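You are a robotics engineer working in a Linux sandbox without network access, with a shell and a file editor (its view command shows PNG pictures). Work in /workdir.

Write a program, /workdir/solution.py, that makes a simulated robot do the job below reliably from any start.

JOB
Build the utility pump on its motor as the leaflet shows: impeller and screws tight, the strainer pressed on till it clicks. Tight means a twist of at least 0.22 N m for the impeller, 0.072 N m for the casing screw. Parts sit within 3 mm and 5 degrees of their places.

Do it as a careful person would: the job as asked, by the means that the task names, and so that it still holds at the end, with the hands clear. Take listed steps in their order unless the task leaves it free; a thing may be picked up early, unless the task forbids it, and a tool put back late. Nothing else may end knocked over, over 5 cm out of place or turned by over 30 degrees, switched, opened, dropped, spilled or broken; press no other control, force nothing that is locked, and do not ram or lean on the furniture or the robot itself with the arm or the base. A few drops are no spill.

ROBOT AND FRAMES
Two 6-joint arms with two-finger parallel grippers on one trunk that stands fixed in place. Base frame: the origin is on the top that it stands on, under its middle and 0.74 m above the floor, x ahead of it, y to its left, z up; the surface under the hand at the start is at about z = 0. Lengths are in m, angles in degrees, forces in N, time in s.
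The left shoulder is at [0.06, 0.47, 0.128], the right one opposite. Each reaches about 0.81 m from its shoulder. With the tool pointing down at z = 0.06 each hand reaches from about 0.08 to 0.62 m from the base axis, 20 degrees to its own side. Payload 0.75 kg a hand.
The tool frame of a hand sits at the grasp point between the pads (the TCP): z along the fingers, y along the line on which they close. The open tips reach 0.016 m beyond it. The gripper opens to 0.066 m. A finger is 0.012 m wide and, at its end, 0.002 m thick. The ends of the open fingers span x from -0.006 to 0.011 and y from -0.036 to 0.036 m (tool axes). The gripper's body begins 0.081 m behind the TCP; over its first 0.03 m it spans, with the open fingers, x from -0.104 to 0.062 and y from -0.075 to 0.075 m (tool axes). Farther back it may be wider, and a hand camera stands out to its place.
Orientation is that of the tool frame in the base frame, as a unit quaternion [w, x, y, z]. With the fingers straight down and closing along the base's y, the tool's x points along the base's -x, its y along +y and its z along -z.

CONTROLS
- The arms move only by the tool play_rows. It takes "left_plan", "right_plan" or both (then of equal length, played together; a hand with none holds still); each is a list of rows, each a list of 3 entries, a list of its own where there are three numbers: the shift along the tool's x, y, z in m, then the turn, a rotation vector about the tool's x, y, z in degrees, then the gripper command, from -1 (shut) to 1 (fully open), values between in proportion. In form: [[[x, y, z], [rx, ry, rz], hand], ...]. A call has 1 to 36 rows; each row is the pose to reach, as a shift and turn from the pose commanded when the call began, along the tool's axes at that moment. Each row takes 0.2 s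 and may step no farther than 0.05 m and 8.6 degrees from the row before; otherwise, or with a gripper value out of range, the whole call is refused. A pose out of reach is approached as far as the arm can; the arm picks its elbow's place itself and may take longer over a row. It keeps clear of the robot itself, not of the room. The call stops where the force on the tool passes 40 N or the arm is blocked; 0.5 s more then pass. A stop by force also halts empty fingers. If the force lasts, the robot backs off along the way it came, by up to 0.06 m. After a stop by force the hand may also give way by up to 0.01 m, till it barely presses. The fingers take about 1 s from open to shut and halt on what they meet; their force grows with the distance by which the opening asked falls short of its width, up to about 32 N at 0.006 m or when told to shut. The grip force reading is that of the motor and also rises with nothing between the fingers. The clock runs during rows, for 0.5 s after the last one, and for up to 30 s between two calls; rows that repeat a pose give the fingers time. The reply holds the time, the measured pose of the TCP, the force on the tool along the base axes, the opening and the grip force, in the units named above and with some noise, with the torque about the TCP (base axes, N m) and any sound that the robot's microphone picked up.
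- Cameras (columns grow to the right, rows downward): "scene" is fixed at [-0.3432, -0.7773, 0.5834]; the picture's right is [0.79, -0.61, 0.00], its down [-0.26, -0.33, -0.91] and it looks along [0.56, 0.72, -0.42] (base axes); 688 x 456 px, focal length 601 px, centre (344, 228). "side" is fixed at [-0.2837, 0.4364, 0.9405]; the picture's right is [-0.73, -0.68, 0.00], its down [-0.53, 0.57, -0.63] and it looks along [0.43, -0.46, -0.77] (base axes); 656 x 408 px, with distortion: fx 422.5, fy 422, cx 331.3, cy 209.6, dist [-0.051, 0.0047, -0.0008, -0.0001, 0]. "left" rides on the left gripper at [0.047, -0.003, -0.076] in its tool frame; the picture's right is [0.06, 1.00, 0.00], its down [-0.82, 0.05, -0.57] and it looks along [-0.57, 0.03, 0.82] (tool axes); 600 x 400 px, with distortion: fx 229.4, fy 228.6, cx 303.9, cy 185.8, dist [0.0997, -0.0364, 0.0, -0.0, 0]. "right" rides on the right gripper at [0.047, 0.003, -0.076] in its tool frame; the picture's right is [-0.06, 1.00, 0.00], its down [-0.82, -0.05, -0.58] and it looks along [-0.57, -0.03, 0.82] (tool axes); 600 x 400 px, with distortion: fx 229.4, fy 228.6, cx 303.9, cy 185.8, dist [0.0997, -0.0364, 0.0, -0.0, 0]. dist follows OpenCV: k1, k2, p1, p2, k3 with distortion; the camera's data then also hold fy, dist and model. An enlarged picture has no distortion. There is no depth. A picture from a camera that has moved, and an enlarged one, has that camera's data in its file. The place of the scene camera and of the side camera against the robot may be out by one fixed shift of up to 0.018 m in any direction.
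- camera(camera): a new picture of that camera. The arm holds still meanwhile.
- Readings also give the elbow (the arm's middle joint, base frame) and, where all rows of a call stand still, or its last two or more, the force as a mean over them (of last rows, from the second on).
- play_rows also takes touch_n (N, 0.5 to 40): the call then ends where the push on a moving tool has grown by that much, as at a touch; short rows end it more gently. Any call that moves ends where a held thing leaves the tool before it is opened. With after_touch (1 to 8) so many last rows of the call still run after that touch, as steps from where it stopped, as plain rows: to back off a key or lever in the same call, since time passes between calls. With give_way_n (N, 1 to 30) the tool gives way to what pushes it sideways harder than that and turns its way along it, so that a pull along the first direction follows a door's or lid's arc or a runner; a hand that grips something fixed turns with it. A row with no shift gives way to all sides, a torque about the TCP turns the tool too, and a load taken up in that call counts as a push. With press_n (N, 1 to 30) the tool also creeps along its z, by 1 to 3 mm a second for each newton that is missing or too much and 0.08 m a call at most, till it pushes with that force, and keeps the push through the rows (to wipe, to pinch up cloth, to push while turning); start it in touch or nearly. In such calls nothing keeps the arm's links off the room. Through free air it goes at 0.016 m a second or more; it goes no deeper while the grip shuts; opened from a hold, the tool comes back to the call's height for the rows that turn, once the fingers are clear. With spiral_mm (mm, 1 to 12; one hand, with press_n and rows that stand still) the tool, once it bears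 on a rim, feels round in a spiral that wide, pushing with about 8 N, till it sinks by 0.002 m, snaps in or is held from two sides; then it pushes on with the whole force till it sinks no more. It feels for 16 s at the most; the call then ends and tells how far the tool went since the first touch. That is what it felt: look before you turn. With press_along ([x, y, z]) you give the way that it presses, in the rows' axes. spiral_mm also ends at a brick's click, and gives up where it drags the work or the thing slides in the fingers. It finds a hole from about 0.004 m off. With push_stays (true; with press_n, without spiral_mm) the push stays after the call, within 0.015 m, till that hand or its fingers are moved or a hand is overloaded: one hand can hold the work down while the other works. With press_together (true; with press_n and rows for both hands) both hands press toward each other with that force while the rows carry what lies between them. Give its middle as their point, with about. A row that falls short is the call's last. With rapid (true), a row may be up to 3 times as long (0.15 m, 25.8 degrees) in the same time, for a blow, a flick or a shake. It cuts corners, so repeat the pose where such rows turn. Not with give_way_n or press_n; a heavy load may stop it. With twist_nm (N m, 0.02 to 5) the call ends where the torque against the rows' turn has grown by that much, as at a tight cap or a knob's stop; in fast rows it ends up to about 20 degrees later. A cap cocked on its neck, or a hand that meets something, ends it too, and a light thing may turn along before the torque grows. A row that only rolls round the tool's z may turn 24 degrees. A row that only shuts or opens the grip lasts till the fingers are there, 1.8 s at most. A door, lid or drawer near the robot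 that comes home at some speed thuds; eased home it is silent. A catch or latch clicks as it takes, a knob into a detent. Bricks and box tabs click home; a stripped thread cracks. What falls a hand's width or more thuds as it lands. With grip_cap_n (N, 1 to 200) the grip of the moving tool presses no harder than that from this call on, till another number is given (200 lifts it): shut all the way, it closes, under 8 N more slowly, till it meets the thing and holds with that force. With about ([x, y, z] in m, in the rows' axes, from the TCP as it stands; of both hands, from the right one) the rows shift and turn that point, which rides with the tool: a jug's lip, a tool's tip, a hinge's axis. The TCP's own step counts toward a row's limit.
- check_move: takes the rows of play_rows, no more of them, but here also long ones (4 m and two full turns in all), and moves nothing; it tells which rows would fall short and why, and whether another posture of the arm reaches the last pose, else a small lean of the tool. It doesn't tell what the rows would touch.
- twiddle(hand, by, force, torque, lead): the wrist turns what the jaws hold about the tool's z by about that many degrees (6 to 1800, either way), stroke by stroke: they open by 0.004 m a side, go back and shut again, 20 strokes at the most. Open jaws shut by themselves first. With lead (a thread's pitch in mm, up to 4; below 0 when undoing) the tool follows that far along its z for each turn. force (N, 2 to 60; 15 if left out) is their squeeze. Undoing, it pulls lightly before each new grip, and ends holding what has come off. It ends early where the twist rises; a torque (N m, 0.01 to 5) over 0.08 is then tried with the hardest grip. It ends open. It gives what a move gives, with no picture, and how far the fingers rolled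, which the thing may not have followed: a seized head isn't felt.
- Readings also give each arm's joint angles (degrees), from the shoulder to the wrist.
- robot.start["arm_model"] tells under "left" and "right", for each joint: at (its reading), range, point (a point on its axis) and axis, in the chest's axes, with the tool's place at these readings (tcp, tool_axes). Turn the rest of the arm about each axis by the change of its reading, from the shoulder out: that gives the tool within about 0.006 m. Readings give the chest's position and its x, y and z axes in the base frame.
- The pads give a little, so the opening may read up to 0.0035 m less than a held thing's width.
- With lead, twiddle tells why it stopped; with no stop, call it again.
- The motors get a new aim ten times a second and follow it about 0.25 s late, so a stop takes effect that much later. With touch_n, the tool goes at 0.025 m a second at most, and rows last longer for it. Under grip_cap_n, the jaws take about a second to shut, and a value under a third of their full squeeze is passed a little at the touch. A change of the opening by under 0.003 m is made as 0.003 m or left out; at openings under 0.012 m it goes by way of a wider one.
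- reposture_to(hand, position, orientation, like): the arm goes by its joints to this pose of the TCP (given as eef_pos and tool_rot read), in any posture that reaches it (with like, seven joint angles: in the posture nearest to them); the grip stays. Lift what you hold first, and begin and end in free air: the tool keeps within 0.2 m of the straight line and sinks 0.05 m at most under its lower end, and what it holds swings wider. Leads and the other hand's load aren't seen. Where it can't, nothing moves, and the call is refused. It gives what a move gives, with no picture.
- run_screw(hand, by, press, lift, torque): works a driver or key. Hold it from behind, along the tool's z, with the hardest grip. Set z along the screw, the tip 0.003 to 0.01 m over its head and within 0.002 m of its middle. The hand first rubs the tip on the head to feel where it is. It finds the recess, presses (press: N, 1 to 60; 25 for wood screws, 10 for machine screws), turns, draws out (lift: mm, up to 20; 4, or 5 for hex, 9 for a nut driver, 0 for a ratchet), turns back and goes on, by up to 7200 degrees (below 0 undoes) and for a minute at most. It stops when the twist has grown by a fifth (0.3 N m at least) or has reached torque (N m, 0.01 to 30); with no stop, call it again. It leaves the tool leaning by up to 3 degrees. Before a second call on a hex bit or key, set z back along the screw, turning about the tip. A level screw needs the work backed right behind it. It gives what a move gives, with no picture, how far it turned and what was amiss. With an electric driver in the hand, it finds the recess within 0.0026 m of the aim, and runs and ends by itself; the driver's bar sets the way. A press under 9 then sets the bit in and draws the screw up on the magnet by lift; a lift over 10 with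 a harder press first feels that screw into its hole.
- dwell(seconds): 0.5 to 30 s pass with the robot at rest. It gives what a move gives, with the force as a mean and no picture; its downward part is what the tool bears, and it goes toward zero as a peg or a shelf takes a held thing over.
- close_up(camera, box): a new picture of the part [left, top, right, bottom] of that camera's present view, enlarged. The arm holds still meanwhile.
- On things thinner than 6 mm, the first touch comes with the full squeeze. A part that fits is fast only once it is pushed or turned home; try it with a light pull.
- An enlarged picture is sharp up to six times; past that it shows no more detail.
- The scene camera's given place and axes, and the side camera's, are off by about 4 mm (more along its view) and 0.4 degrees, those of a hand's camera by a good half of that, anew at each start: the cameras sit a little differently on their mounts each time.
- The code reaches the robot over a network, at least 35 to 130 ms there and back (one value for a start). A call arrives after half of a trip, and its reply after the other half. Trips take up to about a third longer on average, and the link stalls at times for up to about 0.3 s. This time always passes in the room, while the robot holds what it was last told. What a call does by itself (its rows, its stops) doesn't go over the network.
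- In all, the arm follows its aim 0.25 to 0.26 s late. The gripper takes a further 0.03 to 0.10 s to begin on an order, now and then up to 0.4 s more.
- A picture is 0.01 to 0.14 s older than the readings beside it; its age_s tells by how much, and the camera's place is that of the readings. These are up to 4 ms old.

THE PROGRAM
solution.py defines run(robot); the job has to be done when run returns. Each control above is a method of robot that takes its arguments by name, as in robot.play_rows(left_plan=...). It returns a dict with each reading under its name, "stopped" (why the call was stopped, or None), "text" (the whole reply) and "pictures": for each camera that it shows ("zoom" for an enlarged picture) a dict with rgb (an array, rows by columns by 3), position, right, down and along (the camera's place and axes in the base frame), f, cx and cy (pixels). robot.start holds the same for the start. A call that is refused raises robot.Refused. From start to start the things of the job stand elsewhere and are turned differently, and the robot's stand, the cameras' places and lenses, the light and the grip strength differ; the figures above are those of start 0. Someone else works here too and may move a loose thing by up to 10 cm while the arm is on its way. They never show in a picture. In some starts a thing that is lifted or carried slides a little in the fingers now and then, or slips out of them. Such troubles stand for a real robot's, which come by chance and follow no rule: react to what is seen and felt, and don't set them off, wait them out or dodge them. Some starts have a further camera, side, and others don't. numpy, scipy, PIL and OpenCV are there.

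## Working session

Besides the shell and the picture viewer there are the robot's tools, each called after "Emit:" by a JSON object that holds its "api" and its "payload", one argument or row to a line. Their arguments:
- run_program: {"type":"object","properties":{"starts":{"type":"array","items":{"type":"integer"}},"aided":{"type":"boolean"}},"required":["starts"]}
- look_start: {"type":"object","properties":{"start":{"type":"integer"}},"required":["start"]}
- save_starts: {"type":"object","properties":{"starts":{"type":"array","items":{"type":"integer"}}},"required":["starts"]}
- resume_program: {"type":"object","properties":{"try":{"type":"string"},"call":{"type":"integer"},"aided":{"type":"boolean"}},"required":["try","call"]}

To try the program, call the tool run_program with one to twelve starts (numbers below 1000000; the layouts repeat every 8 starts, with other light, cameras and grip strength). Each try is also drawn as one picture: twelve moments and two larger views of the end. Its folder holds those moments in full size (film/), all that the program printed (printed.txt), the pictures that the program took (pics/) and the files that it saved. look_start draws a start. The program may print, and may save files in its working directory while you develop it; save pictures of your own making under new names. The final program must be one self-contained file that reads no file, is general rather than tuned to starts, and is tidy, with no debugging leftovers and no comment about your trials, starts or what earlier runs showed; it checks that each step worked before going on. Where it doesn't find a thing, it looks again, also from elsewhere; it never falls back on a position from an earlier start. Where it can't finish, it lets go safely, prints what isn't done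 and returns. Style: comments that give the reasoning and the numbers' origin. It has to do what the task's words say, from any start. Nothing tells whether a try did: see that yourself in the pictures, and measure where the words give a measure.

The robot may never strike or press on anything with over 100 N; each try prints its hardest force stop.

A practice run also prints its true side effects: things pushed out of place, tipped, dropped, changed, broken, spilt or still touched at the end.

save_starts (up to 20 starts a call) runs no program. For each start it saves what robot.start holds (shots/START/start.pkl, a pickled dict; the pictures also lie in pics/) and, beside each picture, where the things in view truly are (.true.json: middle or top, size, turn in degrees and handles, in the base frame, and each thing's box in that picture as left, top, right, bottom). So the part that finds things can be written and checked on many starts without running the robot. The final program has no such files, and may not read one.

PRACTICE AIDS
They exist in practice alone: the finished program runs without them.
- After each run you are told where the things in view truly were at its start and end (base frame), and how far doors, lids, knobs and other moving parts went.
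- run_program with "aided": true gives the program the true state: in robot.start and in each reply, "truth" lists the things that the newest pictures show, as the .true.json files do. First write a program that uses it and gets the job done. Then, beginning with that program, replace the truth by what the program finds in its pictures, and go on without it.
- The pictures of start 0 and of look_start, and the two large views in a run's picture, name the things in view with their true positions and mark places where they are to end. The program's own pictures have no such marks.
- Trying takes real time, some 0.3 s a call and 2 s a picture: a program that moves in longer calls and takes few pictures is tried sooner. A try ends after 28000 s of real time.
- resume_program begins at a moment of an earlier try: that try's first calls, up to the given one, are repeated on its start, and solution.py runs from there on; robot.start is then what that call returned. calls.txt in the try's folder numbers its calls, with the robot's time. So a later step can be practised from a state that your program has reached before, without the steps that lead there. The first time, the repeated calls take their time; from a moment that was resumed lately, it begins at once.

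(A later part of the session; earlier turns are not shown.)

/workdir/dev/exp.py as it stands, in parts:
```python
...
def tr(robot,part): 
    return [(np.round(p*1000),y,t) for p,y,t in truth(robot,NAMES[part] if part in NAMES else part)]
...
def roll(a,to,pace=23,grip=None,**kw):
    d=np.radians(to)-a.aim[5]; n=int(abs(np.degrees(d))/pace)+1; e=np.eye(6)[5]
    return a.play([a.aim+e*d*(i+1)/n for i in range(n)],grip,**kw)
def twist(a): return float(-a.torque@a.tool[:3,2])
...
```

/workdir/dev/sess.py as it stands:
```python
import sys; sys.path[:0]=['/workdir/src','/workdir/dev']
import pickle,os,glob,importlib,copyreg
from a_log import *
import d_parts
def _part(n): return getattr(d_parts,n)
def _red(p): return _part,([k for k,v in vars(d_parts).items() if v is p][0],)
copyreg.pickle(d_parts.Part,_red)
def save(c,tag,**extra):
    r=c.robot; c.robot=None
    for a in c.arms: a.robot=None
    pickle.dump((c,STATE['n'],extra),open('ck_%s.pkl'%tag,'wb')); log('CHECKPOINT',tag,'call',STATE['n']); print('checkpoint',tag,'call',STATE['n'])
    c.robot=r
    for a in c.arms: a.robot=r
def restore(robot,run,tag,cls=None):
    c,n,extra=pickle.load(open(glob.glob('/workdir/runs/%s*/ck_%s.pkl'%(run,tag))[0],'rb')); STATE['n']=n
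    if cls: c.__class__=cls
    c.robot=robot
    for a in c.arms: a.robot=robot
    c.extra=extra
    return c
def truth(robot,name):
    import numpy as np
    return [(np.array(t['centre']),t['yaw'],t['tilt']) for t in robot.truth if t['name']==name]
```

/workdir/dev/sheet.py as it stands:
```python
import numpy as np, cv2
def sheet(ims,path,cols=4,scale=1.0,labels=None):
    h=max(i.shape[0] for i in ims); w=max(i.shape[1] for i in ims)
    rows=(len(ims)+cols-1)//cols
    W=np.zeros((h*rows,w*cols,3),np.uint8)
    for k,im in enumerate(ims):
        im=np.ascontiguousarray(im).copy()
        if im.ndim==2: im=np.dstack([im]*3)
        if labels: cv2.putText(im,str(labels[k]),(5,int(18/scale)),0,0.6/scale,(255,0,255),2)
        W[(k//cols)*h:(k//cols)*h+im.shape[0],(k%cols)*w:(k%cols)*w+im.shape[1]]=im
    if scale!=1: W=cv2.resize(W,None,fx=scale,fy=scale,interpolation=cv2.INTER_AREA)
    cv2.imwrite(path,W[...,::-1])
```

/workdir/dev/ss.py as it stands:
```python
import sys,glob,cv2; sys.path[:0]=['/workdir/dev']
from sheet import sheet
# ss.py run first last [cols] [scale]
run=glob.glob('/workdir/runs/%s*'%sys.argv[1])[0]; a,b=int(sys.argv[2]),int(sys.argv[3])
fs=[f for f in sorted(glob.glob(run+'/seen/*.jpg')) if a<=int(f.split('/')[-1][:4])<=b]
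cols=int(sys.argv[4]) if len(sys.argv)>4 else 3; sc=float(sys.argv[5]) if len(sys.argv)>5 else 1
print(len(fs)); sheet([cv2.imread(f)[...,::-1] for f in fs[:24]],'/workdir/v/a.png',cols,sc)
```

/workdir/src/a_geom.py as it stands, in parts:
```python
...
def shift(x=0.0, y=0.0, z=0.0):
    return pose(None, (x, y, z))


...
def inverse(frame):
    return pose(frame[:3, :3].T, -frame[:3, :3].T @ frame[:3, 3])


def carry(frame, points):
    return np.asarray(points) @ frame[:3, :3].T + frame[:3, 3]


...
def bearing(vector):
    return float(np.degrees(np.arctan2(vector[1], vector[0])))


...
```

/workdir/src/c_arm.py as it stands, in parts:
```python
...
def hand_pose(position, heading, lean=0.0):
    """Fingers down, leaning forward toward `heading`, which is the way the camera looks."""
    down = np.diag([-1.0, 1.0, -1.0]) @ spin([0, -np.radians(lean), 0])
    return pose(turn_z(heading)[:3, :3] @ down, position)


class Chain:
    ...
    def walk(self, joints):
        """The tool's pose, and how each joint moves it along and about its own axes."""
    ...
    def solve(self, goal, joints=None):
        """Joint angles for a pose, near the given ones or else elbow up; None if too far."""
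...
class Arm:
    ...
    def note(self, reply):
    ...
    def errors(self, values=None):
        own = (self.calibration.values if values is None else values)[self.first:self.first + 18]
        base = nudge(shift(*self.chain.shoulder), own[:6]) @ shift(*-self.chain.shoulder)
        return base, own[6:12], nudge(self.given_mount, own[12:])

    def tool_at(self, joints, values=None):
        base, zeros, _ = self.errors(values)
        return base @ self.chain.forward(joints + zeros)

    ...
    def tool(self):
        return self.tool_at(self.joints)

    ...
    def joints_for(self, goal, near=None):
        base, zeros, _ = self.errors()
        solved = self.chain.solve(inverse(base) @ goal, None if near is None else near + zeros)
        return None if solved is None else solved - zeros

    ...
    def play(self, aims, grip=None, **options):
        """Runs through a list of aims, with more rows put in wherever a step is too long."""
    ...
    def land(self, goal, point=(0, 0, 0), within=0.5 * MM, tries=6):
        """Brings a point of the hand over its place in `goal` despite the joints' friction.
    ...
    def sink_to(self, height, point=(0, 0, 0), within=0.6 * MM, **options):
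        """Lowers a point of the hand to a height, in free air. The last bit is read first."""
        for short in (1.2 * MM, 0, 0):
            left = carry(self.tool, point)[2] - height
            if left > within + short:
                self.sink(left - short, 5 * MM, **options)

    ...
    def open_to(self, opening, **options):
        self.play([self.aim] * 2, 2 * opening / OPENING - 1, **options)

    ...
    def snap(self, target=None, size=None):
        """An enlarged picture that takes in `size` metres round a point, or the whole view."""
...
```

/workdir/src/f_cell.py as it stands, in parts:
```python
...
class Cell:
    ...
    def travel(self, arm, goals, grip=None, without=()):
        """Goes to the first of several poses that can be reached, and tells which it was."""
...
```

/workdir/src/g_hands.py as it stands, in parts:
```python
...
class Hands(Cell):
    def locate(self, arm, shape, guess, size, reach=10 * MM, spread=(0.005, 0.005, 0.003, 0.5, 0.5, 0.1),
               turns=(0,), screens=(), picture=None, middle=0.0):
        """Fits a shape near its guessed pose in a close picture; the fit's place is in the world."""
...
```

```bash
cd /workdir; grep -v calibration runs/029_start15/log.txt | cut -c1-170; python3 dev/ss.py 029 412 437 6 0.42
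```

```text
[357 448s]   locate 0.72 370 [ 0.89 -0.21  2.25] [0.09 0.86 0.  ]
[358 450s]   land [ 2.76 -1.6   5.98] 1.31 [ 0.17 -1.83  0.43  0.93 -0.34  0.56]
[359 452s]   land [-0.42  0.47  0.81] 0.48 [ 0.41 -0.19 -0.17  1.44 -0.3  -0.21]
[360 452s]   locate 0.70 469 [ 0.1  -0.02  0.5 ] [-0.02  0.09  0.  ]
[362 454s] at grasp [ 0.15  0.3  -0.02] [-0.7  0.8  4.2]
[363 455s] shut 0.0077 32.6 [ 1.95 -0.29  1.84] [ 1.83 -1.69  1.59]
[364 455s]   screw 0.61 head [ 2.06 -0.15 12.17] tip [13.67  0.11 55.65] [-14.79  -0.34]
[365 457s] lifted [ -1.68   0.26 -13.07] [ 1.7  0.3 -6. ]
[366 459s] lifted [ -7.42   0.83 -31.74] [ 0.4 -0.4 -5.3]
[367 459s]   screw 0.70 head [ 2.01 -0.15 12.19] tip [12.49  0.36 55.94] [-13.35  -0.65]
[371 467s]   land [ -3.08   3.21 -11.82] 1.81 [ 0.41 -0.19 -0.17  1.44 -0.3  -0.21]
[372 468s]   land [-1.06  0.11 -0.25] 0.31 [ 0.17 -2.03  0.78  1.   -0.81  0.64]
[373 468s]   screw 0.67 head [-0.67 -0.1  18.16] tip [11.11  0.5  61.59] [-14.99  -0.77]
[373 468s]   locate 0.49 339 [-0.36  0.16  0.  ] [-0.04 -0.08  0.  ]
[373 468s] tip-hole [ 0.07  2.52 10.59]
[374 471s]   land [-0.86 -0.48  0.07] 0.36 [ 0.17 -2.03  0.78  1.   -0.81  0.64]
[375 473s]   land [-0.85 -0.17  0.78] 0.19 [ 0.14 -1.82  0.44  0.99 -0.59  0.42]
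[376 474s]   land [0.86 0.49 1.18] 0.41 [ 0.12 -1.66  0.25  0.94 -0.46  0.4 ]
[377 476s]   land [-0.66 -0.77 -1.14] 0.47 [ 0.18 -1.46  0.1   0.95 -0.13  0.64]
[378 478s]   land [-0.42  0.45  0.36] 0.31 [ 0.17 -1.66  0.27  0.9  -0.52  0.42]
[379 478s]   screw 0.54 head [-0.06 -0.1  16.59] tip [11.54  0.48 60.07] [-14.77  -0.74]
[379 478s]   locate 0.50 297 [ 0.21 -0.13  0.01] [-0.02 -0.15 -0.  ]
[379 478s] tip-hole [-0.89 -0.19  7.71]
[380 480s]   land [-0.07  0.62 -0.28] 0.19 [ 0.17 -1.66  0.27  0.9  -0.52  0.42]
[381 482s]   land [0.5  0.12 0.12] 0.21 [ 0.13 -1.62  0.16  0.95 -0.34  0.39]
[382 482s]   screw 0.52 head [-0.08 -0.08 16.62] tip [11.56  0.48 60.08] [-14.82  -0.71]
[382 482s]   locate 0.50 296 [-0.22 -0.06  0.  ] [-0.01 -0.14  0.  ]
[382 482s] tip-hole [0.73 0.17 6.1 ]
[383 484s]   land [ 0.13  0.09 -0.2 ] 0.17 [ 0.13 -1.62  0.16  0.95 -0.34  0.39]
[384 484s]   screw 0.52 head [-0.15 -0.09 16.77] tip [11.52  0.48 60.22] [-14.87  -0.73]
[384 484s]   locate 0.50 296 [ 0.03 -0.03  0.  ] [-0.04 -0.16  0.  ]
[384 484s] tip-hole [0.12 0.19 5.67]
[385 486s] sunk [ 0.04  0.96 -3.52] [ 5.8 15.7  5.2]
[386 486s]   screw 0.61 head [ 2.18 -0.15 11.86] tip [12.6   0.39 55.63] [-13.27  -0.69]
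[386 486s] in [-0.64 -1.19  0.62]
[387 488s] sunk [ -1.13  -2.19 -10.77] [2.9 9.6 2.6]
[388 488s]   screw 0.60 head [ 2.15 -0.16 11.84] tip [11.09  0.24 55.94] [-11.38  -0.51]
[388 488s] in [ -0.5   -0.77 -10.67]
[391 491s]   locate 0.65 317 [0.39 0.23 0.14] [-0.13 -0.14  0.  ]
[391 491s] rests [0.39 0.23 6.14]
[392 492s] [(array([  17., -115.,   29.]), -76.0, 0), (array([236.,  30., 124.]), -109.0, 0), (array([142., -19., 124.]), -83.0, 0)]
[392 492s] CHECKPOINT in2 call 392
[395 495s]   locate 0.70 364 [ 1.15 -0.31  2.42] [-0.03  0.95  0.  ]
[396 497s]   land [ 3.19 -0.31  8.06] 1.20 [ 0.13 -1.62  0.16  0.95 -0.34  0.39]
[397 499s]   land [ 0.05 -0.19 -0.06] 0.21 [ 0.37 -0.09 -0.03  1.79 -0.67 -0.43]
[398 499s]   locate 0.67 449 [-0.26  0.11 -0.2 ] [ 0.07 -0.11 -0.  ]
[400 501s] at grasp [0.12 0.14 0.8 ] [0.3 1.3 3.8]
[401 503s] shut 0.0077 32.8 [0.23 0.23 1.08] [0.15 1.45 4.19]
[402 503s]   screw 0.65 head [ 3.53 -0.17 13.25] tip [21.27 -0.2  54.6 ] [-22.58   0.03]
[403 505s] lifted [ -1.11   0.59 -11.95] [ 1.  -0.4 -7.5]
[404 506s] lifted [ -9.36   0.73 -30.06] [ 1.   0.6 -5.7]
[405 506s]   screw 0.66 head [ 3.18 -0.14 13.77] tip [17.53 -0.22 56.43] [-18.26   0.1 ]
[409 514s]   land [ -4.91   2.42 -13.55] 1.78 [ 0.37 -0.09 -0.03  1.79 -0.67 -0.43]
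[410 516s]   land [-0.85  0.64 -2.27] 0.30 [ 0.16 -1.7   0.31  1.01 -0.69  0.41]
[411 518s]   land [ 0.07 -0.2  -0.37] 0.20 [ 0.02 -2.09  0.57  1.11 -0.84  0.38]
[412 518s]   screw 0.40 head [-0.48 -0.72 15.81] tip [12.72 -0.52 58.83] [-16.81  -0.26]
[412 518s]   locate 0.47 328 [0.3  0.86 0.  ] [ 0.03 -0.15  0.  ]
[412 518s] tip-hole [ 0.76  4.18 14.89]
[413 520s]   land [ 0.93 -0.43 -0.7 ] 0.36 [ 0.02 -2.09  0.57  1.11 -0.84  0.38]
[414 522s]   land [-0.27 -0.86  3.4 ] 0.23 [ 0.08 -1.78 -0.07  1.11 -0.29  0.4 ]
[415 523s]   land [0.33 0.75 0.1 ] 0.17 [ 0.13 -1.42 -0.04  0.97 -0.49  0.42]
[416 525s]   land [-0.09  0.37  1.39] 0.07 [ 0.16 -1.47  0.03  0.92 -0.45  0.53]
[417 525s]   screw 0.44 head [-3.15 -0.51 17.26] tip [10.96 -0.59 59.99] [-17.97   0.1 ]
[417 525s]   locate 0.46 306 [-0.47  0.12  0.02] [ 0.09 -0.15  0.  ]
[417 525s] tip-hole [0.73 2.24 6.78]
[418 527s]   land [-0.02  0.18 -3.46] 0.40 [ 0.16 -1.47  0.03  0.92 -0.45  0.53]
[419 529s]   land [-0.37  0.14  1.09] 0.38 [ 0.15 -1.86  0.09  0.93 -0.49  0.66]
[420 529s]   screw 0.51 head [ 3.15 -0.16 14.13] tip [18.59 -0.14 56.4 ] [-19.66  -0.02]
[420 529s]   locate 0.55 231 [ 0.07 -0.01  0.01] [ 0.06 -0.14  0.  ]
[420 529s] tip-hole [-2.03 -8.09  8.04]
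[421 531s]   land [-0.69  0.01  5.48] 0.42 [ 0.15 -1.86  0.09  0.93 -0.49  0.66]
[422 533s]   land [ 0.69 -0.33 -5.31] 0.32 [ 0.07 -1.52  0.5   0.99 -0.85  0.39]
[423 535s]   land [ 0.22  0.38 -0.4 ] 0.24 [ 0.05 -1.65 -0.25  1.19 -0.22  0.4 ]
[424 535s]   screw 0.46 head [-4.64 -0.44 16.68] tip [11.69 -0.57 58.61] [-20.79   0.16]
[424 535s]   locate 0.44 303 [ 0.22 -0.09 -0.01] [-0.   -0.13 -0.  ]
[424 535s] tip-hole [1.41 7.58 5.91]
[425 537s] sunk [ 0.88  7.5  -5.6 ] [ 3.5 18.1  3.1]
[426 537s]   screw 0.31 head [-1.42 -0.51 19.07] tip [10.83 -0.57 62.37] [-15.61   0.08]
[426 537s] in [ 1.17  9.58 -8.83]
[427 539s] sunk [  0.95   9.29 -20.83] [ 3.2 15.8  3.1]
[428 539s]   screw 0.53 head [ 3.63 -0.19 12.97] tip [18.59 -0.18 55.41] [-19.06  -0.01]
[428 539s] in [ -0.77  -0.24 -16.97]
[431 542s]   locate 0.53 311 [-0.07 -0.98  0.64] [ 0.18 -0.08  0.  ]
[431 542s] rests [-0.07 -0.98  6.64]
[432 543s] [(array([142.,  79., 124.]), -87.0, 0), (array([142., -19., 124.]), -83.0, 0)]
[432 543s] CHECKPOINT in3 call 432
[435 545s]   locate 0.61 764 [0.01 0.38 0.19] [ 0.19 -0.2  -0.59]
[435 545s] on motor [0.01 0.38 4.19] [-0.2  -0.19] -0.59
[437 548s] CHECKPOINT inall call 437
12
```

View /workdir/v/a.png

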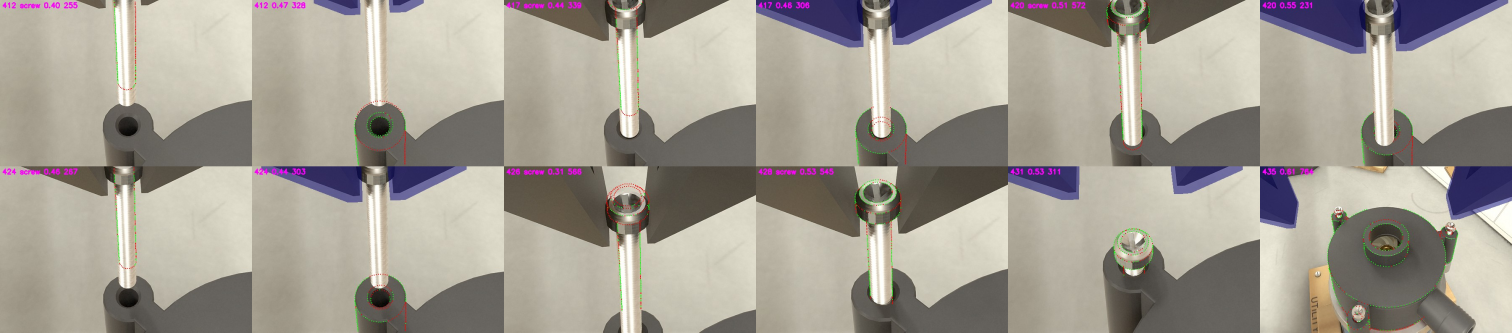

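```bash
cd /workdir
cat >> dev/exp.py <<'E'
def ear_screw(c,a,E,z,size=0.03):
    p=a.snap(E+UP*0.004,size)
    s=c.locate(a,SCREW.shape,shift(*E+UP*z),0,0.003,(0.0015,0.0015,0.002,.3,.3,.1),screens=[(EAR_TOP,shift(*E))],picture=p)
    return s
def at_roll(a,P,degs):
    T=hand_pose(P,bearing(P-a.chain.shoulder)); q=a.joints_for(T); q[5]=np.radians(degs); T2=a.tool_at(q)
    return hand_pose(P,bearing(-T2[:3,0]))
E
cat > solution.py <<'E'
import sys; sys.path[:0]=['/workdir/src','/workdir/dev']
from exp import *
def run(robot):
    robot=Spy(robot); c=restore(robot,'029','inall'); L,R=c.arms; a=L; Es=c.extra['Es']
    for x in c.arms: x.note(robot.start)
    E=carry(c.motor,(*np.array(EARS[1])*MM,0.0388))
    a.grip=2*0.022/OPENING-1
    c.travel(a,[at_roll(a,E+UP*(TIPS+0.03),0)])
    p=a.snap(E,0.035); e=c.locate(a,EAR_TOP,shift(*E),0,0.004,(0.002,0.002,0.0001,.3,.3,.1),screens=[(SCREW.shape,shift(*E+UP*0.0062))],picture=p); E=e.place[:3,3]
    s=ear_screw(c,a,E,0.0062); log('head',(s.place[:3,3]-E)*1000)
    a.land(at_roll(a,E+UP*(TIPS+0.014),90),(0,0,TIPS),0.0005)
    for r in (90,0,-90,90):
        roll(a,r); s=ear_screw(c,a,E,0.0062); log('head',(s.place[:3,3]-E)*1000,'in tool',carry(inverse(a.tool),s.place[:3,3])*1000,'twist %.3f'%twist(a))
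    a.sink_to(E[2]+0.002,(0,0,TIPS)); save(c,'turn0',E=E)
    def st(tag): log(tag,(carry(a.tool,(0,0,TIPS))-E)*1000,'lag %.2f twist %.3f'%(np.degrees(a.aim[5]-a.joints[5]),twist(a)),'open %.1f %.0f'%(a.opening*1000,a.reply[a.name+'_gripper_force']),a.force)
    z=0.0062
    for k in range(19):
        a.open_to(0,grip_cap_n=200); st('shut %d'%k)
        ok=roll(a,-90,twist_nm=0.06); st('turned')
        a.open_to(0.015); roll(a,90); st('back')
        s=ear_screw(c,a,E,z); z=s.place[2,3]-E[2]; log('head',(s.place[:3,3]-E)*1000,'in tool',carry(inverse(a.tool),s.place[:3,3])*1000,tr(robot,'casing screw')[:1])
        if not ok: break
    save(c,'turned',E=E)
E
```

```text
(no output)
```

Emit:
{"api": "resume_program", "payload": {
  "try": "029_start15",
  "call": 437,
  "aided": true
}}

```text
start 15: the program ran to its end; ended at 600 s after 35 calls; force stops 0; side effects: up volute is still touched; picture: runs/030_start15/film.png
truly, at the start (base frame, m): seal seat middle [0.036, 0.229, 0.005], turned -107.0 degrees; shaft seal middle [-0.038, 0.166, 0.006], turned -94.0 degrees; casing gasket middle [0.231, 0.377, 0.016], turned -128.0 degrees; volute casing middle [0.281, -0.207, 0.025], turned -89.0 degrees; impeller middle [0.257, 0.225, 0.006], turned -76.0 degrees; casing screw middle [0.017, -0.115, 0.029], turned -76.0 degrees; casing screw middle [0.037, -0.193, 0.029], turned -76.0 degrees; inlet strainer middle [0.228, -0.396, 0.012], turned -61.0 degrees; leaflet middle [0.476, 0.14, 0.133], turned -79.0 degrees; gasket rest middle [0.231, 0.377, 0.007], turned -128.0 degrees; stubby screwdriver middle [0.05, -0.284, 0.054], turned 83.0 degrees; driver holder middle [0.052, -0.287, 0.018], turned -87.0 degrees
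truly, at the end (base frame, m): casing gasket middle [0.176, 0.03, 0.102], turned -165.0 degrees; volute casing middle [0.185, 0.018, 0.129], turned -91.0 degrees; casing screw middle [0.142, 0.079, 0.123], turned -72.0 degrees; casing screw middle [0.142, -0.019, 0.124], turned -83.0 degrees; inlet strainer middle [0.228, -0.396, 0.012], turned -61.0 degrees; stubby screwdriver middle [0.05, -0.284, 0.054], turned 83.0 degrees; driver holder middle [0.052, -0.287, 0.018], turned -87.0 degrees; screw holder middle [0.027, -0.154, 0.012], turned -76.0 degrees; gasket rest middle [0.231, 0.377, 0.007], turned -128.0 degrees; leaflet middle [0.476, 0.14, 0.133], turned -79.0 degrees
checkpoint turn0 call 452
checkpoint turned call 472
```

```bash
cd /workdir && grep -v "calibration\|locate" runs/030_start15/log.txt | cut -c1-230; python3 dev/ss.py 030 437 472 5 0.5
```

```text
[441 551s] head [-0.28  0.71  7.08]
[442 556s]   land [ 0.03 -0.27  0.9 ] 0.41 [ 0.36 -0.54  0.11  0.02 -0.39  0.42]
[444 556s] head [-1.05  0.32  5.63] in tool [ 0.36  0.89 24.17] twist 0.099
[446 558s] head [-0.56  0.85  6.61] in tool [ 0.06  0.37 21.94] twist 0.120
[448 560s] head [-0.25 -0.18  5.91] in tool [ 0.57  1.44 22.45] twist 0.090
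[450 562s] head [-1.26  0.39  5.85] in tool [ 0.03 -0.64 21.94] twist -0.080
[452 564s] CHECKPOINT turn0 call 452
[453 565s] shut 0 [-1.19 -0.25  0.6 ] lag 0.24 twist -0.090 open 7.7 33 [ 1.33 -1.84  6.  ]
[454 570s] turned [-0.05 -0.02  0.39] lag -0.62 twist 0.160 open 7.7 33 [ 1.2 -3.4  5. ]
[456 573s] back [-3.61 -0.76  0.23] lag 0.99 twist -0.120 open 14.9 0 [-0.2 -0.1  3.7]
[457 573s] head [-1.33  0.35  5.15] in tool [-2.48  0.47 11.07] [(array([142.,  79., 123.]), 93.0, 0)]
[458 574s] shut 1 [-3.5  -0.75  0.43] lag 0.53 twist -0.120 open 7.7 33 [-0.3   0.02  3.99]
[459 578s] turned [2.11 0.65 0.54] lag -0.46 twist 0.088 open 7.7 32 [0.4 1.9 2.9]
[461 582s] back [-4.14 -0.46  0.44] lag 0.78 twist -0.089 open 14.9 1 [ 0.4 -1.6  3.9]
[462 582s] head [-1.42  0.45  5.16] in tool [-2.84  0.17 11.27] [(array([142.,  79., 123.]), -83.0, 0)]
[463 583s] shut 2 [-9.07 -1.68  0.7 ] lag 0.31 twist -0.119 open 0.0 26 [-1.86 -0.69  3.79]
[464 586s] turned [-11.05   5.88  -0.25] lag -0.98 twist 0.243 open 0.0 26 [-3.5  2.1 11.2]
[466 591s] back [-5.35 -0.08 -1.31] lag 1.05 twist -0.130 open 14.9 0 [-0.4 -1.9  2.7]
[467 591s] head [-0.97  0.41  4.75] in tool [-4.35 -0.59  9.94] [(array([142.,  79., 123.]), -110.0, 0)]
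[468 592s] shut 3 [-10.43  -1.41  -1.34] lag 0.42 twist -0.052 open 0.0 26 [-2.42  1.13  0.89]
[469 597s] play_rows ['stopped in row 8 (left hand): the torque grew by the amount asked; the commanded pose is now the measured one']
[469 597s] STOPPED stopped in row 8 (left hand): the torque grew by the amount asked; the commanded pose is now the measured one [-0.77 -0.35 -0.51 -0.2  -1.85 -4.71] ['stopped in row 8 (left hand): the torque grew by the amount a
[469 597s] turned [-10.1    6.74  -1.23] lag 0.00 twist -0.127 open 0.0 26 [-0.5  3.6 -1.1]
[471 600s] back [-11.93   6.51  -0.62] lag 0.31 twist -0.093 open 14.9 0 [-1.9  5.7 -1.8]
[472 600s] head [-1.07  0.45  4.64] in tool [-9.05 -8.37 10.48] [(array([142.,  79., 123.]), -72.0, 0)]
[472 600s] CHECKPOINT turned call 472
10
```

View /workdir/v/a.png

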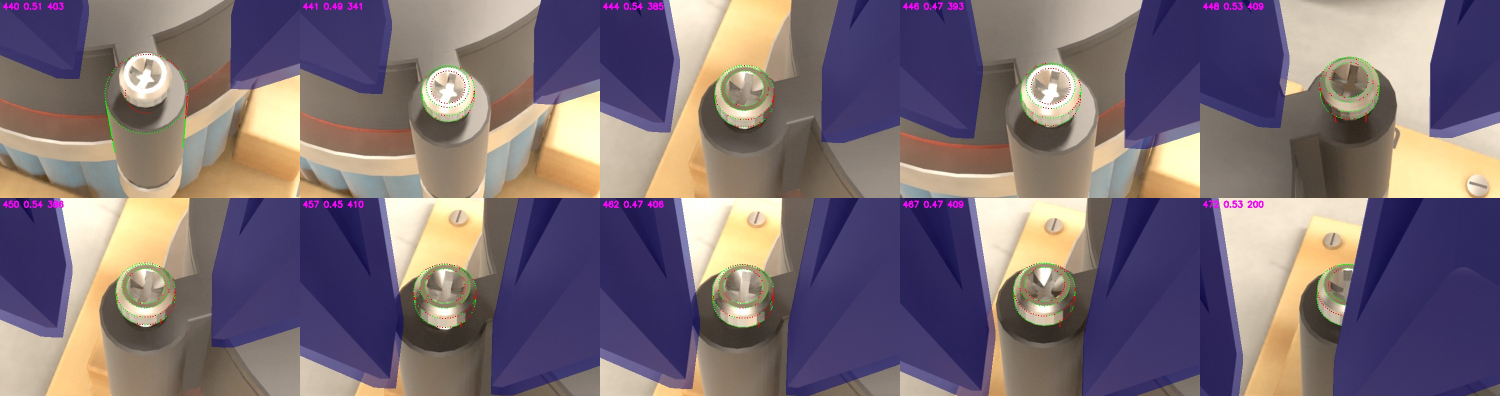

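```bash
cd /workdir && python3 - <<'E'
import numpy as np
np.set_printoptions(precision=2,suppress=True,linewidth=200)
R=[l.split() for l in open('runs/030_start15/moves.txt')]
q0=None
for r in R:
    v=np.array(r[3:],float)
    if int(r[0])<442: continue
    if q0 is None: q0=v[6:12].copy(); q0[5]=0; print(q0)
    print(r[0],r[2],'aim',v[:6]-q0,'q',v[6:12]-q0,'%.1f'%(v[12]*1000),v[13:16],v[16:19])
E
```

```text
[79.51  8.15 91.33 -0.8  78.25  0.  ]
442 17 aim [ 0.26 -0.31 -0.03  0.2  -0.12 90.38] q [ 0.    0.    0.    0.    0.   90.05] 22.1 [ 1.4 -2.3  4.3] [ 0.13 -0.06 -0.09]
443 1 aim [ 0.26 -0.31 -0.03  0.2  -0.12 90.  ] q [-0.06  0.05  0.14  0.23 -0.17 89.95] 22.1 [-0.7  1.4  1.8] [-0.09 -0.11  0.1 ]
445 4 aim [ 0.26 -0.31 -0.03  0.2  -0.12  0.  ] q [-0.01  0.12  0.29  0.22 -0.02  0.43] 22.1 [1.3 0.2 2. ] [0.04 0.   0.12]
447 4 aim [  0.26  -0.31  -0.03   0.2   -0.12 -90.  ] q [  0.03   0.12   0.33   0.2    0.04 -89.26] 22.1 [-0.7  3.8  1.2] [-0.01  0.05  0.09]
449 8 aim [ 0.26 -0.31 -0.03  0.2  -0.12 90.  ] q [ 0.07  0.31  0.19  0.18  0.2  89.29] 22.1 [ 0.7 -0.7  1.6] [ 0.16 -0.02 -0.08]
451 2 aim [ 0.26 -0.04  1.27  0.2  -1.69 90.02] q [ 0.06  0.38  1.03  0.12 -1.39 89.64] 22.1 [ 1.5 -1.   5.4] [ 0.12 -0.02 -0.13]
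452 2 aim [ 0.26  0.14  2.    0.2  -2.6  90.04] q [ 0.09  0.42  2.02  0.11 -2.43 89.69] 22.1 [ 1.6 -2.7  3.9] [ 0.14 -0.02 -0.07]
453 2 aim [ 0.26  0.14  2.    0.2  -2.6  90.04] q [ 0.08  0.44  2.18  0.11 -2.62 89.79] 7.7 [ 1.33 -1.84  6.  ] [ 0.17  0.1  -0.09]
454 8 aim [  0.26   0.14   2.     0.2   -2.6  -90.  ] q [  0.03   0.5    2.15  -0.13  -2.53 -89.38] 7.7 [ 1.2 -3.4  5. ] [0.08 0.05 0.16]
455 2 aim [  0.26   0.14   2.     0.2   -2.6  -90.  ] q [  0.04   0.44   2.2   -0.    -2.52 -89.76] 14.9 [-0.2   1.69  2.61] [-0.16 -0.07  0.1 ]
456 8 aim [ 0.26  0.14  2.    0.2  -2.6  90.  ] q [ 0.36  0.47  2.22  0.24 -2.67 89.01] 14.9 [-0.2 -0.1  3.7] [ 0.02  0.   -0.12]
458 2 aim [ 0.26  0.14  2.    0.2  -2.6  90.  ] q [ 0.35  0.47  2.18  0.23 -2.63 89.47] 7.7 [-0.3   0.02  3.99] [ 0.05 -0.07 -0.12]
459 8 aim [  0.26   0.14   2.     0.2   -2.6  -90.  ] q [ -0.17   0.35   2.32  -0.34  -2.68 -89.54] 7.7 [0.4 1.9 2.9] [ 0.12 -0.13  0.09]
460 2 aim [  0.26   0.14   2.     0.2   -2.6  -90.  ] q [ -0.12   0.45   2.17  -0.12  -2.51 -89.65] 14.9 [0.96 3.09 2.79] [0.01 0.03 0.01]
461 8 aim [ 0.26  0.14  2.    0.2  -2.6  90.  ] q [ 0.37  0.4   2.27  0.35 -2.64 89.22] 14.9 [ 0.4 -1.6  3.9] [ 0.13  0.07 -0.09]
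463 2 aim [ 0.26  0.14  2.    0.2  -2.6  90.  ] q [ 0.92  0.4   2.23  0.69 -2.69 89.69] 0.0 [-1.86 -0.69  3.79] [ 0.07  0.06 -0.12]
464 8 aim [  0.26   0.14   2.     0.2   -2.6  -90.  ] q [  1.05   0.43   2.41   0.65  -0.81 -89.02] 0.0 [-3.5  2.1 11.2] [0.48 0.14 0.24]
465 2 aim [  0.26   0.14   2.     0.2   -2.6  -90.  ] q [  1.11   0.04   2.93   0.67   0.32 -89.41] 11.2 [-6.19 16.4  12.11] [0.16 0.04 0.27]
466 8 aim [ 0.26  0.14  2.    0.2  -2.6  90.  ] q [ 0.55  0.6   2.35  0.32 -2.58 88.95] 14.9 [-0.4 -1.9  2.7] [ 0.12 -0.04 -0.13]
468 2 aim [ 0.26  0.14  2.    0.2  -2.6  90.  ] q [ 1.05  0.64  2.32  0.78 -2.65 89.58] 0.0 [-2.42  1.13  0.89] [-0.2   0.11 -0.05]
469 8 aim [  0.26   0.14   2.     0.2   -2.6  -90.  ] q [  1.02   0.49   2.51   0.4   -0.75 -85.29] 0.0 [-0.5  3.6 -1.1] [-0.08 -0.11 -0.13]
470 2 aim [  1.02   0.49   2.51   0.4   -0.75 -85.29] q [  1.17   0.28   2.75   0.46   0.83 -84.71] 12.8 [-1.31  5.62  6.21] [0.46 0.09 0.01]
471 8 aim [ 1.02  0.49  2.51  0.4  -0.75 90.  ] q [ 1.3   0.38  2.55  0.39 -0.82 89.69] 14.9 [-1.9  5.7 -1.8] [-0.12  0.06 -0.09]
```

```bash
cd /workdir && cat >> dev/exp.py <<'E'
def correct(a,want,point,to,gain=1.0,grip=None):
    """move the aim by what `point` misses `want` (as it will be at roll `to`), rolling to `to`"""
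    q=a.joints.copy(); q[5]=np.radians(to); e=want-carry(a.tool_at(q),point)
    frame,moves=a.chain.walk(q+a.errors()[1]); dq=np.linalg.solve(moves,np.r_[e@frame[:3,:3]*gain,0,0,0]); dq[5]=0
    return e,dq
E
cat > solution.py <<'E'
import sys; sys.path[:0]=['/workdir/src','/workdir/dev']
from exp import *
def run(robot):
    robot=Spy(robot); c=restore(robot,'029','inall'); L,R=c.arms; a=L; Es=c.extra['Es']
    for x in c.arms: x.note(robot.start)
    E=carry(c.motor,(*np.array(EARS[1])*MM,0.0388)); P=np.array([0.003,0,TIPS])
    a.grip=2*0.02/OPENING-1
    c.travel(a,[at_roll(a,E+UP*(TIPS+0.03),90)])
    s=ear_screw(c,a,E,0.0062); log('head',(s.place[:3,3]-E)*1000); S=s.place[:3,3].copy(); S[2]=E[2]
    g=at_roll(a,S+UP*(TIPS+0.014),90); g=g@shift(x=-0.003)
    a.land(g,P,0.0008); a.sink_to(E[2]+0.0055,P)
    def st(tag): log(tag,'S in tool',carry(inverse(a.tool),S)[:2]*1000,'z %.2f'%((carry(a.tool,P)-E)[2]*1000),'lag %.2f twist %.3f'%(np.degrees(a.aim[5]-a.joints[5]),twist(a)),'open %.1f %.0f'%(a.opening*1000,a.reply[a.name+'_gripper_force']),a.force)
    z=0.0062; e5=np.eye(6)[5]
    for k in range(20):
        want=S+UP*max(z-0.001,0.001)
        for i in range(5):
            e,dq=correct(a,want,P,90); et=e@a.tool[:3,:3]
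            if abs(et[0])<0.0018 and abs(et[1])<0.0018 and -0.001<e[2]<(0.002 if z>0.003 else 0.0008): break
            a.play([a.aim+dq-e5*0.06,a.aim+dq,a.aim+dq]); st(' fix')
        if k%3==0 or k>13:
            s=ear_screw(c,a,E,z); log('head',(s.place[:3,3]-E)*1000,'expected %.1f'%(z*1000),tr(robot,'casing screw')[:1]); S[:2]=s.place[:2,3]
        if k==13: save(c,'nearly',E=E,S=S)
        a.open_to(0,grip_cap_n=200); st('shut %d'%k)
        if a.opening<0.006: break
        ok=roll(a,-90,twist_nm=0.1); st('turned'); z=max(0,z-0.0004)
        if not ok: break
        a.open_to(0.0135); roll(a,90); st('back')
    s=ear_screw(c,a,E,z); log('head',(s.place[:3,3]-E)*1000,tr(robot,'casing screw')[:1])
    save(c,'turned',E=E,S=S)
E
```

```text
(no output)
```

Emit:
{"api": "resume_program", "payload": {
  "try": "029_start15",
  "call": 437,
  "aided": true
}}

```text
start 15: the program ran to its end; ended at 669 s after 70 calls; force stops 0; side effects: up screw0 is still touched; picture: runs/031_start15/film.png
truly, at the start (base frame, m): seal seat middle [0.036, 0.229, 0.005], turned -107.0 degrees; shaft seal middle [-0.038, 0.166, 0.006], turned -94.0 degrees; casing gasket middle [0.231, 0.377, 0.016], turned -128.0 degrees; volute casing middle [0.281, -0.207, 0.025], turned -89.0 degrees; impeller middle [0.257, 0.225, 0.006], turned -76.0 degrees; casing screw middle [0.017, -0.115, 0.029], turned -76.0 degrees; casing screw middle [0.037, -0.193, 0.029], turned -76.0 degrees; inlet strainer middle [0.228, -0.396, 0.012], turned -61.0 degrees; leaflet middle [0.476, 0.14, 0.133], turned -79.0 degrees; gasket rest middle [0.231, 0.377, 0.007], turned -128.0 degrees; stubby screwdriver middle [0.05, -0.284, 0.054], turned 83.0 degrees; driver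 holder middle [0.052, -0.287, 0.018], turned -87.0 degrees
truly, at the end (base frame, m): casing gasket middle [0.176, 0.029, 0.102], turned -165.0 degrees; volute casing middle [0.184, 0.019, 0.132], turned -90.0 degrees; casing screw middle [0.142, -0.019, 0.124], turned -83.0 degrees; inlet strainer middle [0.228, -0.396, 0.012], turned -61.0 degrees; stubby screwdriver middle [0.05, -0.284, 0.054], turned 83.0 degrees; driver holder middle [0.052, -0.287, 0.018], turned -87.0 degrees; screw holder middle [0.027, -0.154, 0.012], turned -76.0 degrees; leaflet middle [0.476, 0.14, 0.133], turned -79.0 degrees; gasket rest middle [0.231, 0.377, 0.007], turned -128.0 degrees
checkpoint nearly call 504
checkpoint turned call 507
```

```bash
cd /workdir; grep -v "calibration\|locate" runs/031_start15/log.txt | cut -c1-200; python3 dev/ss.py 031 437 507 4 0.6
```

```text
[440 552s] head [ 0.17 -0.6   6.5 ]
[441 554s]   land [-0.06 -0.04  0.25] 0.36 [ 0.36 -0.54  0.11  0.02 -0.39  0.42]
[444 555s] head [ 0.14 -0.7   6.  ] expected 6.2 [(array([142.,  79., 124.]), -87.0, 0)]
[445 557s] shut 0 S in tool [2.28 0.52] z 4.66 lag 0.38 twist -0.030 open 7.7 33 [ 0.78 -0.29  4.87]
[446 560s] turned S in tool [ 1.68 -0.37] z 4.17 lag -0.51 twist 0.140 open 7.7 33 [-1.6  0.2  3.9]
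[448 564s] back S in tool [-1.21 -0.62] z 2.63 lag 0.56 twist -0.110 open 13.9 0 [-0.8  1.   1.6]
[449 565s]  fix S in tool [ 2.53 -2.13] z 2.52 lag 0.27 twist -0.130 open 13.9 0 [-1.4  2.8  0.3]
[450 566s]  fix S in tool [ 3.5  -1.72] z 4.43 lag 0.50 twist -0.110 open 13.9 0 [-1.3  7.9 -1.9]
[451 568s] shut 1 S in tool [3.74 0.57] z 4.28 lag 0.27 twist -0.070 open 7.7 33 [-1.53  6.3  -0.5 ]
[452 571s] turned S in tool [ 3.29 -0.16] z 4.07 lag -0.90 twist 0.078 open 7.7 33 [-3.8  3.2  0.6]
[454 575s] back S in tool [3.8  0.32] z 4.32 lag 0.71 twist -0.090 open 13.9 0 [-1.   0.5  0.2]
[455 576s] shut 2 S in tool [3.82 0.25] z 4.32 lag 0.37 twist -0.101 open 7.9 33 [-0.29  0.14  0.91]
[456 580s] turned S in tool [ 3.29 -0.14] z 4.07 lag -0.38 twist 0.139 open 7.9 33 [-2.8 -2.3  3. ]
[458 583s] back S in tool [3.49 0.86] z 4.13 lag 0.88 twist -0.090 open 13.9 0 [ 0.   0.6 -0.5]
[459 583s] head [-0.07 -0.8   5.16] expected 5.0 [(array([142.,  79., 123.]), 116.0, 0)]
[460 585s] shut 3 S in tool [3.83 0.42] z 4.14 lag 0.42 twist -0.071 open 7.9 33 [-0.11 -1.36  2.14]
[461 588s] turned S in tool [ 2.74 -0.05] z 3.78 lag -0.46 twist 0.138 open 7.7 33 [-2.5 -4.5  2.8]
[463 592s] back S in tool [3.52 1.14] z 3.62 lag 0.63 twist -0.120 open 13.9 0 [-0.2  0.6  0.2]
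[464 593s] shut 4 S in tool [3.38 0.2 ] z 3.55 lag 0.24 twist -0.100 open 7.7 33 [ 0.13 -1.93  2.32]
[465 596s] turned S in tool [ 2.68 -0.37] z 3.08 lag -0.88 twist 0.127 open 7.7 33 [-3.5  2.9 -0.4]
[467 599s] back S in tool [3.36 0.05] z 3.54 lag 0.83 twist -0.100 open 13.9 0 [-0.8  0.6 -1.7]
[468 600s] shut 5 S in tool [3.41 0.12] z 3.85 lag -0.00 twist -0.091 open 7.4 33 [-0.52  1.62  0.24]
[469 603s] turned S in tool [ 2.81 -0.13] z 3.49 lag -0.55 twist 0.128 open 7.4 33 [-3.4  0.8  0. ]
[471 606s] back S in tool [4.12 1.01] z 3.73 lag 0.61 twist -0.070 open 13.3 0 [ 0.   2.3 -0.1]
[472 606s] head [-0.03 -0.63  3.74] expected 3.8 [(array([142.,  79., 122.]), -42.0, 0)]
[473 608s] shut 6 S in tool [4.2  0.56] z 3.84 lag 0.27 twist -0.089 open 7.6 33 [-0.56  1.77 -0.02]
[474 611s] turned S in tool [ 3.43 -0.33] z 3.59 lag -0.63 twist 0.089 open 7.6 33 [-4.1 -0.1  0.8]
[476 614s] back S in tool [3.26 0.99] z 3.33 lag 0.50 twist -0.060 open 13.5 0 [-1.   0.4  0. ]
[477 615s] shut 7 S in tool [3.23 0.39] z 3.56 lag 0.13 twist -0.131 open 7.2 32 [ 0.26 -2.81  2.3 ]
[478 619s] turned S in tool [ 2.22 -0.23] z 3.10 lag -0.67 twist 0.088 open 7.6 32 [-4.8  4.3 -0.2]
[480 622s] back S in tool [3.56 1.19] z 3.13 lag 0.64 twist -0.071 open 13.5 0 [-0.8 -0.6 -1. ]
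[481 623s]  fix S in tool [3.46 1.72] z 2.91 lag 0.44 twist -0.099 open 13.5 0 [ 0.6 -3.1  0.4]
[482 624s] shut 8 S in tool [3.57 0.4 ] z 2.86 lag 0.38 twist -0.069 open 7.6 33 [ 0.59 -3.41  2.38]
[483 627s] turned S in tool [ 2.81 -0.31] z 2.68 lag -0.89 twist 0.087 open 7.6 33 [-2.8 -5.   2.1]
[485 631s] back S in tool [2.66 1.69] z 2.53 lag 0.78 twist -0.100 open 13.5 0 [ 0.2 -7.6  2.8]
[486 631s] head [-0.12 -0.84  3.11] expected 2.6 [(array([142.,  79., 120.]), -162.0, 0)]
[487 632s] shut 9 S in tool [2.52 0.29] z 2.35 lag 0.43 twist -0.039 open 7.7 33 [-0.04 -4.58  2.26]
[488 635s] turned S in tool [ 1.75 -0.16] z 1.95 lag -0.51 twist 0.159 open 7.6 33 [-1.6 -7.3  0.9]
[490 639s] back S in tool [3.19 1.17] z 2.21 lag 0.49 twist -0.130 open 13.7 0 [ 0.5 -2.1 -0.2]
[491 640s]  fix S in tool [2.59 0.91] z 1.02 lag 0.61 twist -0.110 open 13.7 0 [ 1.3 -8.3  1.7]
[492 641s] shut 10 S in tool [2.46 0.48] z 1.03 lag 0.44 twist -0.080 open 7.9 33 [ 0.69 -6.67  1.64]
[493 645s] turned S in tool [ 1.51 -0.21] z 0.72 lag -0.67 twist 0.117 open 7.9 33 [-1.3 -5.2 -0.9]
[495 648s] back S in tool [2.7  0.28] z 0.82 lag 0.75 twist -0.100 open 13.9 0 [ 1.9 -9.5  2.6]
[496 649s] shut 11 S in tool [2.86 0.46] z 0.82 lag 0.08 twist -0.120 open 7.9 33 [ 1.44 -9.32  2.15]
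[497 653s] turned S in tool [ 0.01 -0.31] z 0.73 lag -0.40 twist 0.140 open 7.7 33 [-1.5 -5.7 -0.5]
[499 656s] back S in tool [ 2.9  -0.84] z 0.73 lag 0.76 twist -0.070 open 13.7 0 [-0.3 -3.7  0.2]
[500 656s] head [-0.25 -0.75  1.54] expected 1.4 [(array([142.,  79., 119.]), 47.0, 0)]
[501 658s] shut 12 S in tool [3.07 0.23] z 1.21 lag 0.10 twist -0.070 open 7.4 32 [ 0.84 -5.32  0.6 ]
[502 661s] turned S in tool [-3.71 -0.83] z 1.37 lag -0.94 twist 0.220 open 7.0 33 [-0.3 -4.8 -0.2]
[504 664s] back S in tool [ 3.06 -0.7 ] z 1.14 lag 0.74 twist -0.110 open 14.0 0 [ 0.6 -4.1  1.1]
[504 664s] CHECKPOINT nearly call 504
[505 666s] shut 13 S in tool [3.2 0.5] z 1.09 lag 0.25 twist -0.070 open 7.6 33 [ 0.97 -6.06  0.14]
[506 669s] play_rows ['stopped in row 8 (left hand): the held thing left the tool; the commanded pose is now the measured one']
[506 669s] STOPPED stopped in row 8 (left hand): the held thing left the tool; the commanded pose is now the measured one [ 0.35 -0.87 -0.36  0.19 -0.2  -4.2 ] ['stopped in row 8 (left hand): the held
[506 669s] turned S in tool [-7.95  0.44] z 1.48 lag 0.00 twist -0.139 open 0.0 26 [-0.4  2.8 -1. ]
[507 669s] head [ 0.44 -0.71  2.52] [(array([142.,  79., 119.]), 3.0, 0)]
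[507 669s] CHECKPOINT turned call 507
7
```

View /workdir/v/a.png

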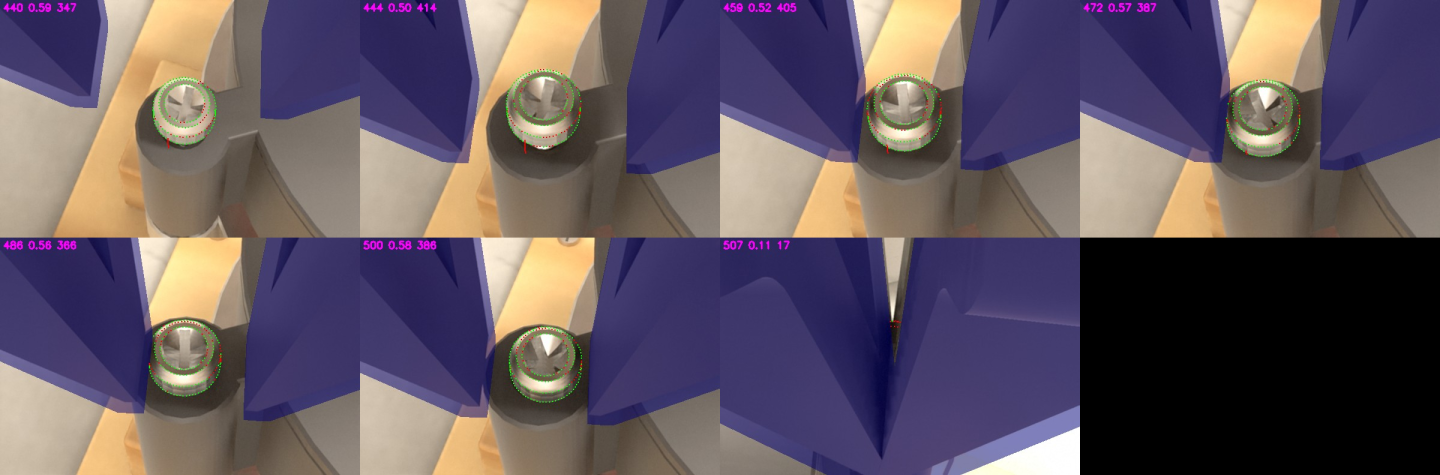

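```bash
cd /workdir && ls runs/031_start15 runs/031_start15/film
```

```text
runs/031_start15:
calls.txt
ck_nearly.pkl
ck_turned.pkl
film
film.png
kept
log.txt
moves.txt
pics
printed.txt
seen
solution.py

runs/031_start15/film:
00_545s.png
01_545s.png
02_575s.png
03_575s.png
04_575s.png
05_607s.png
06_607s.png
07_639s.png
08_639s.png
09_639s.png
10_669s.png
11_669s.png
```

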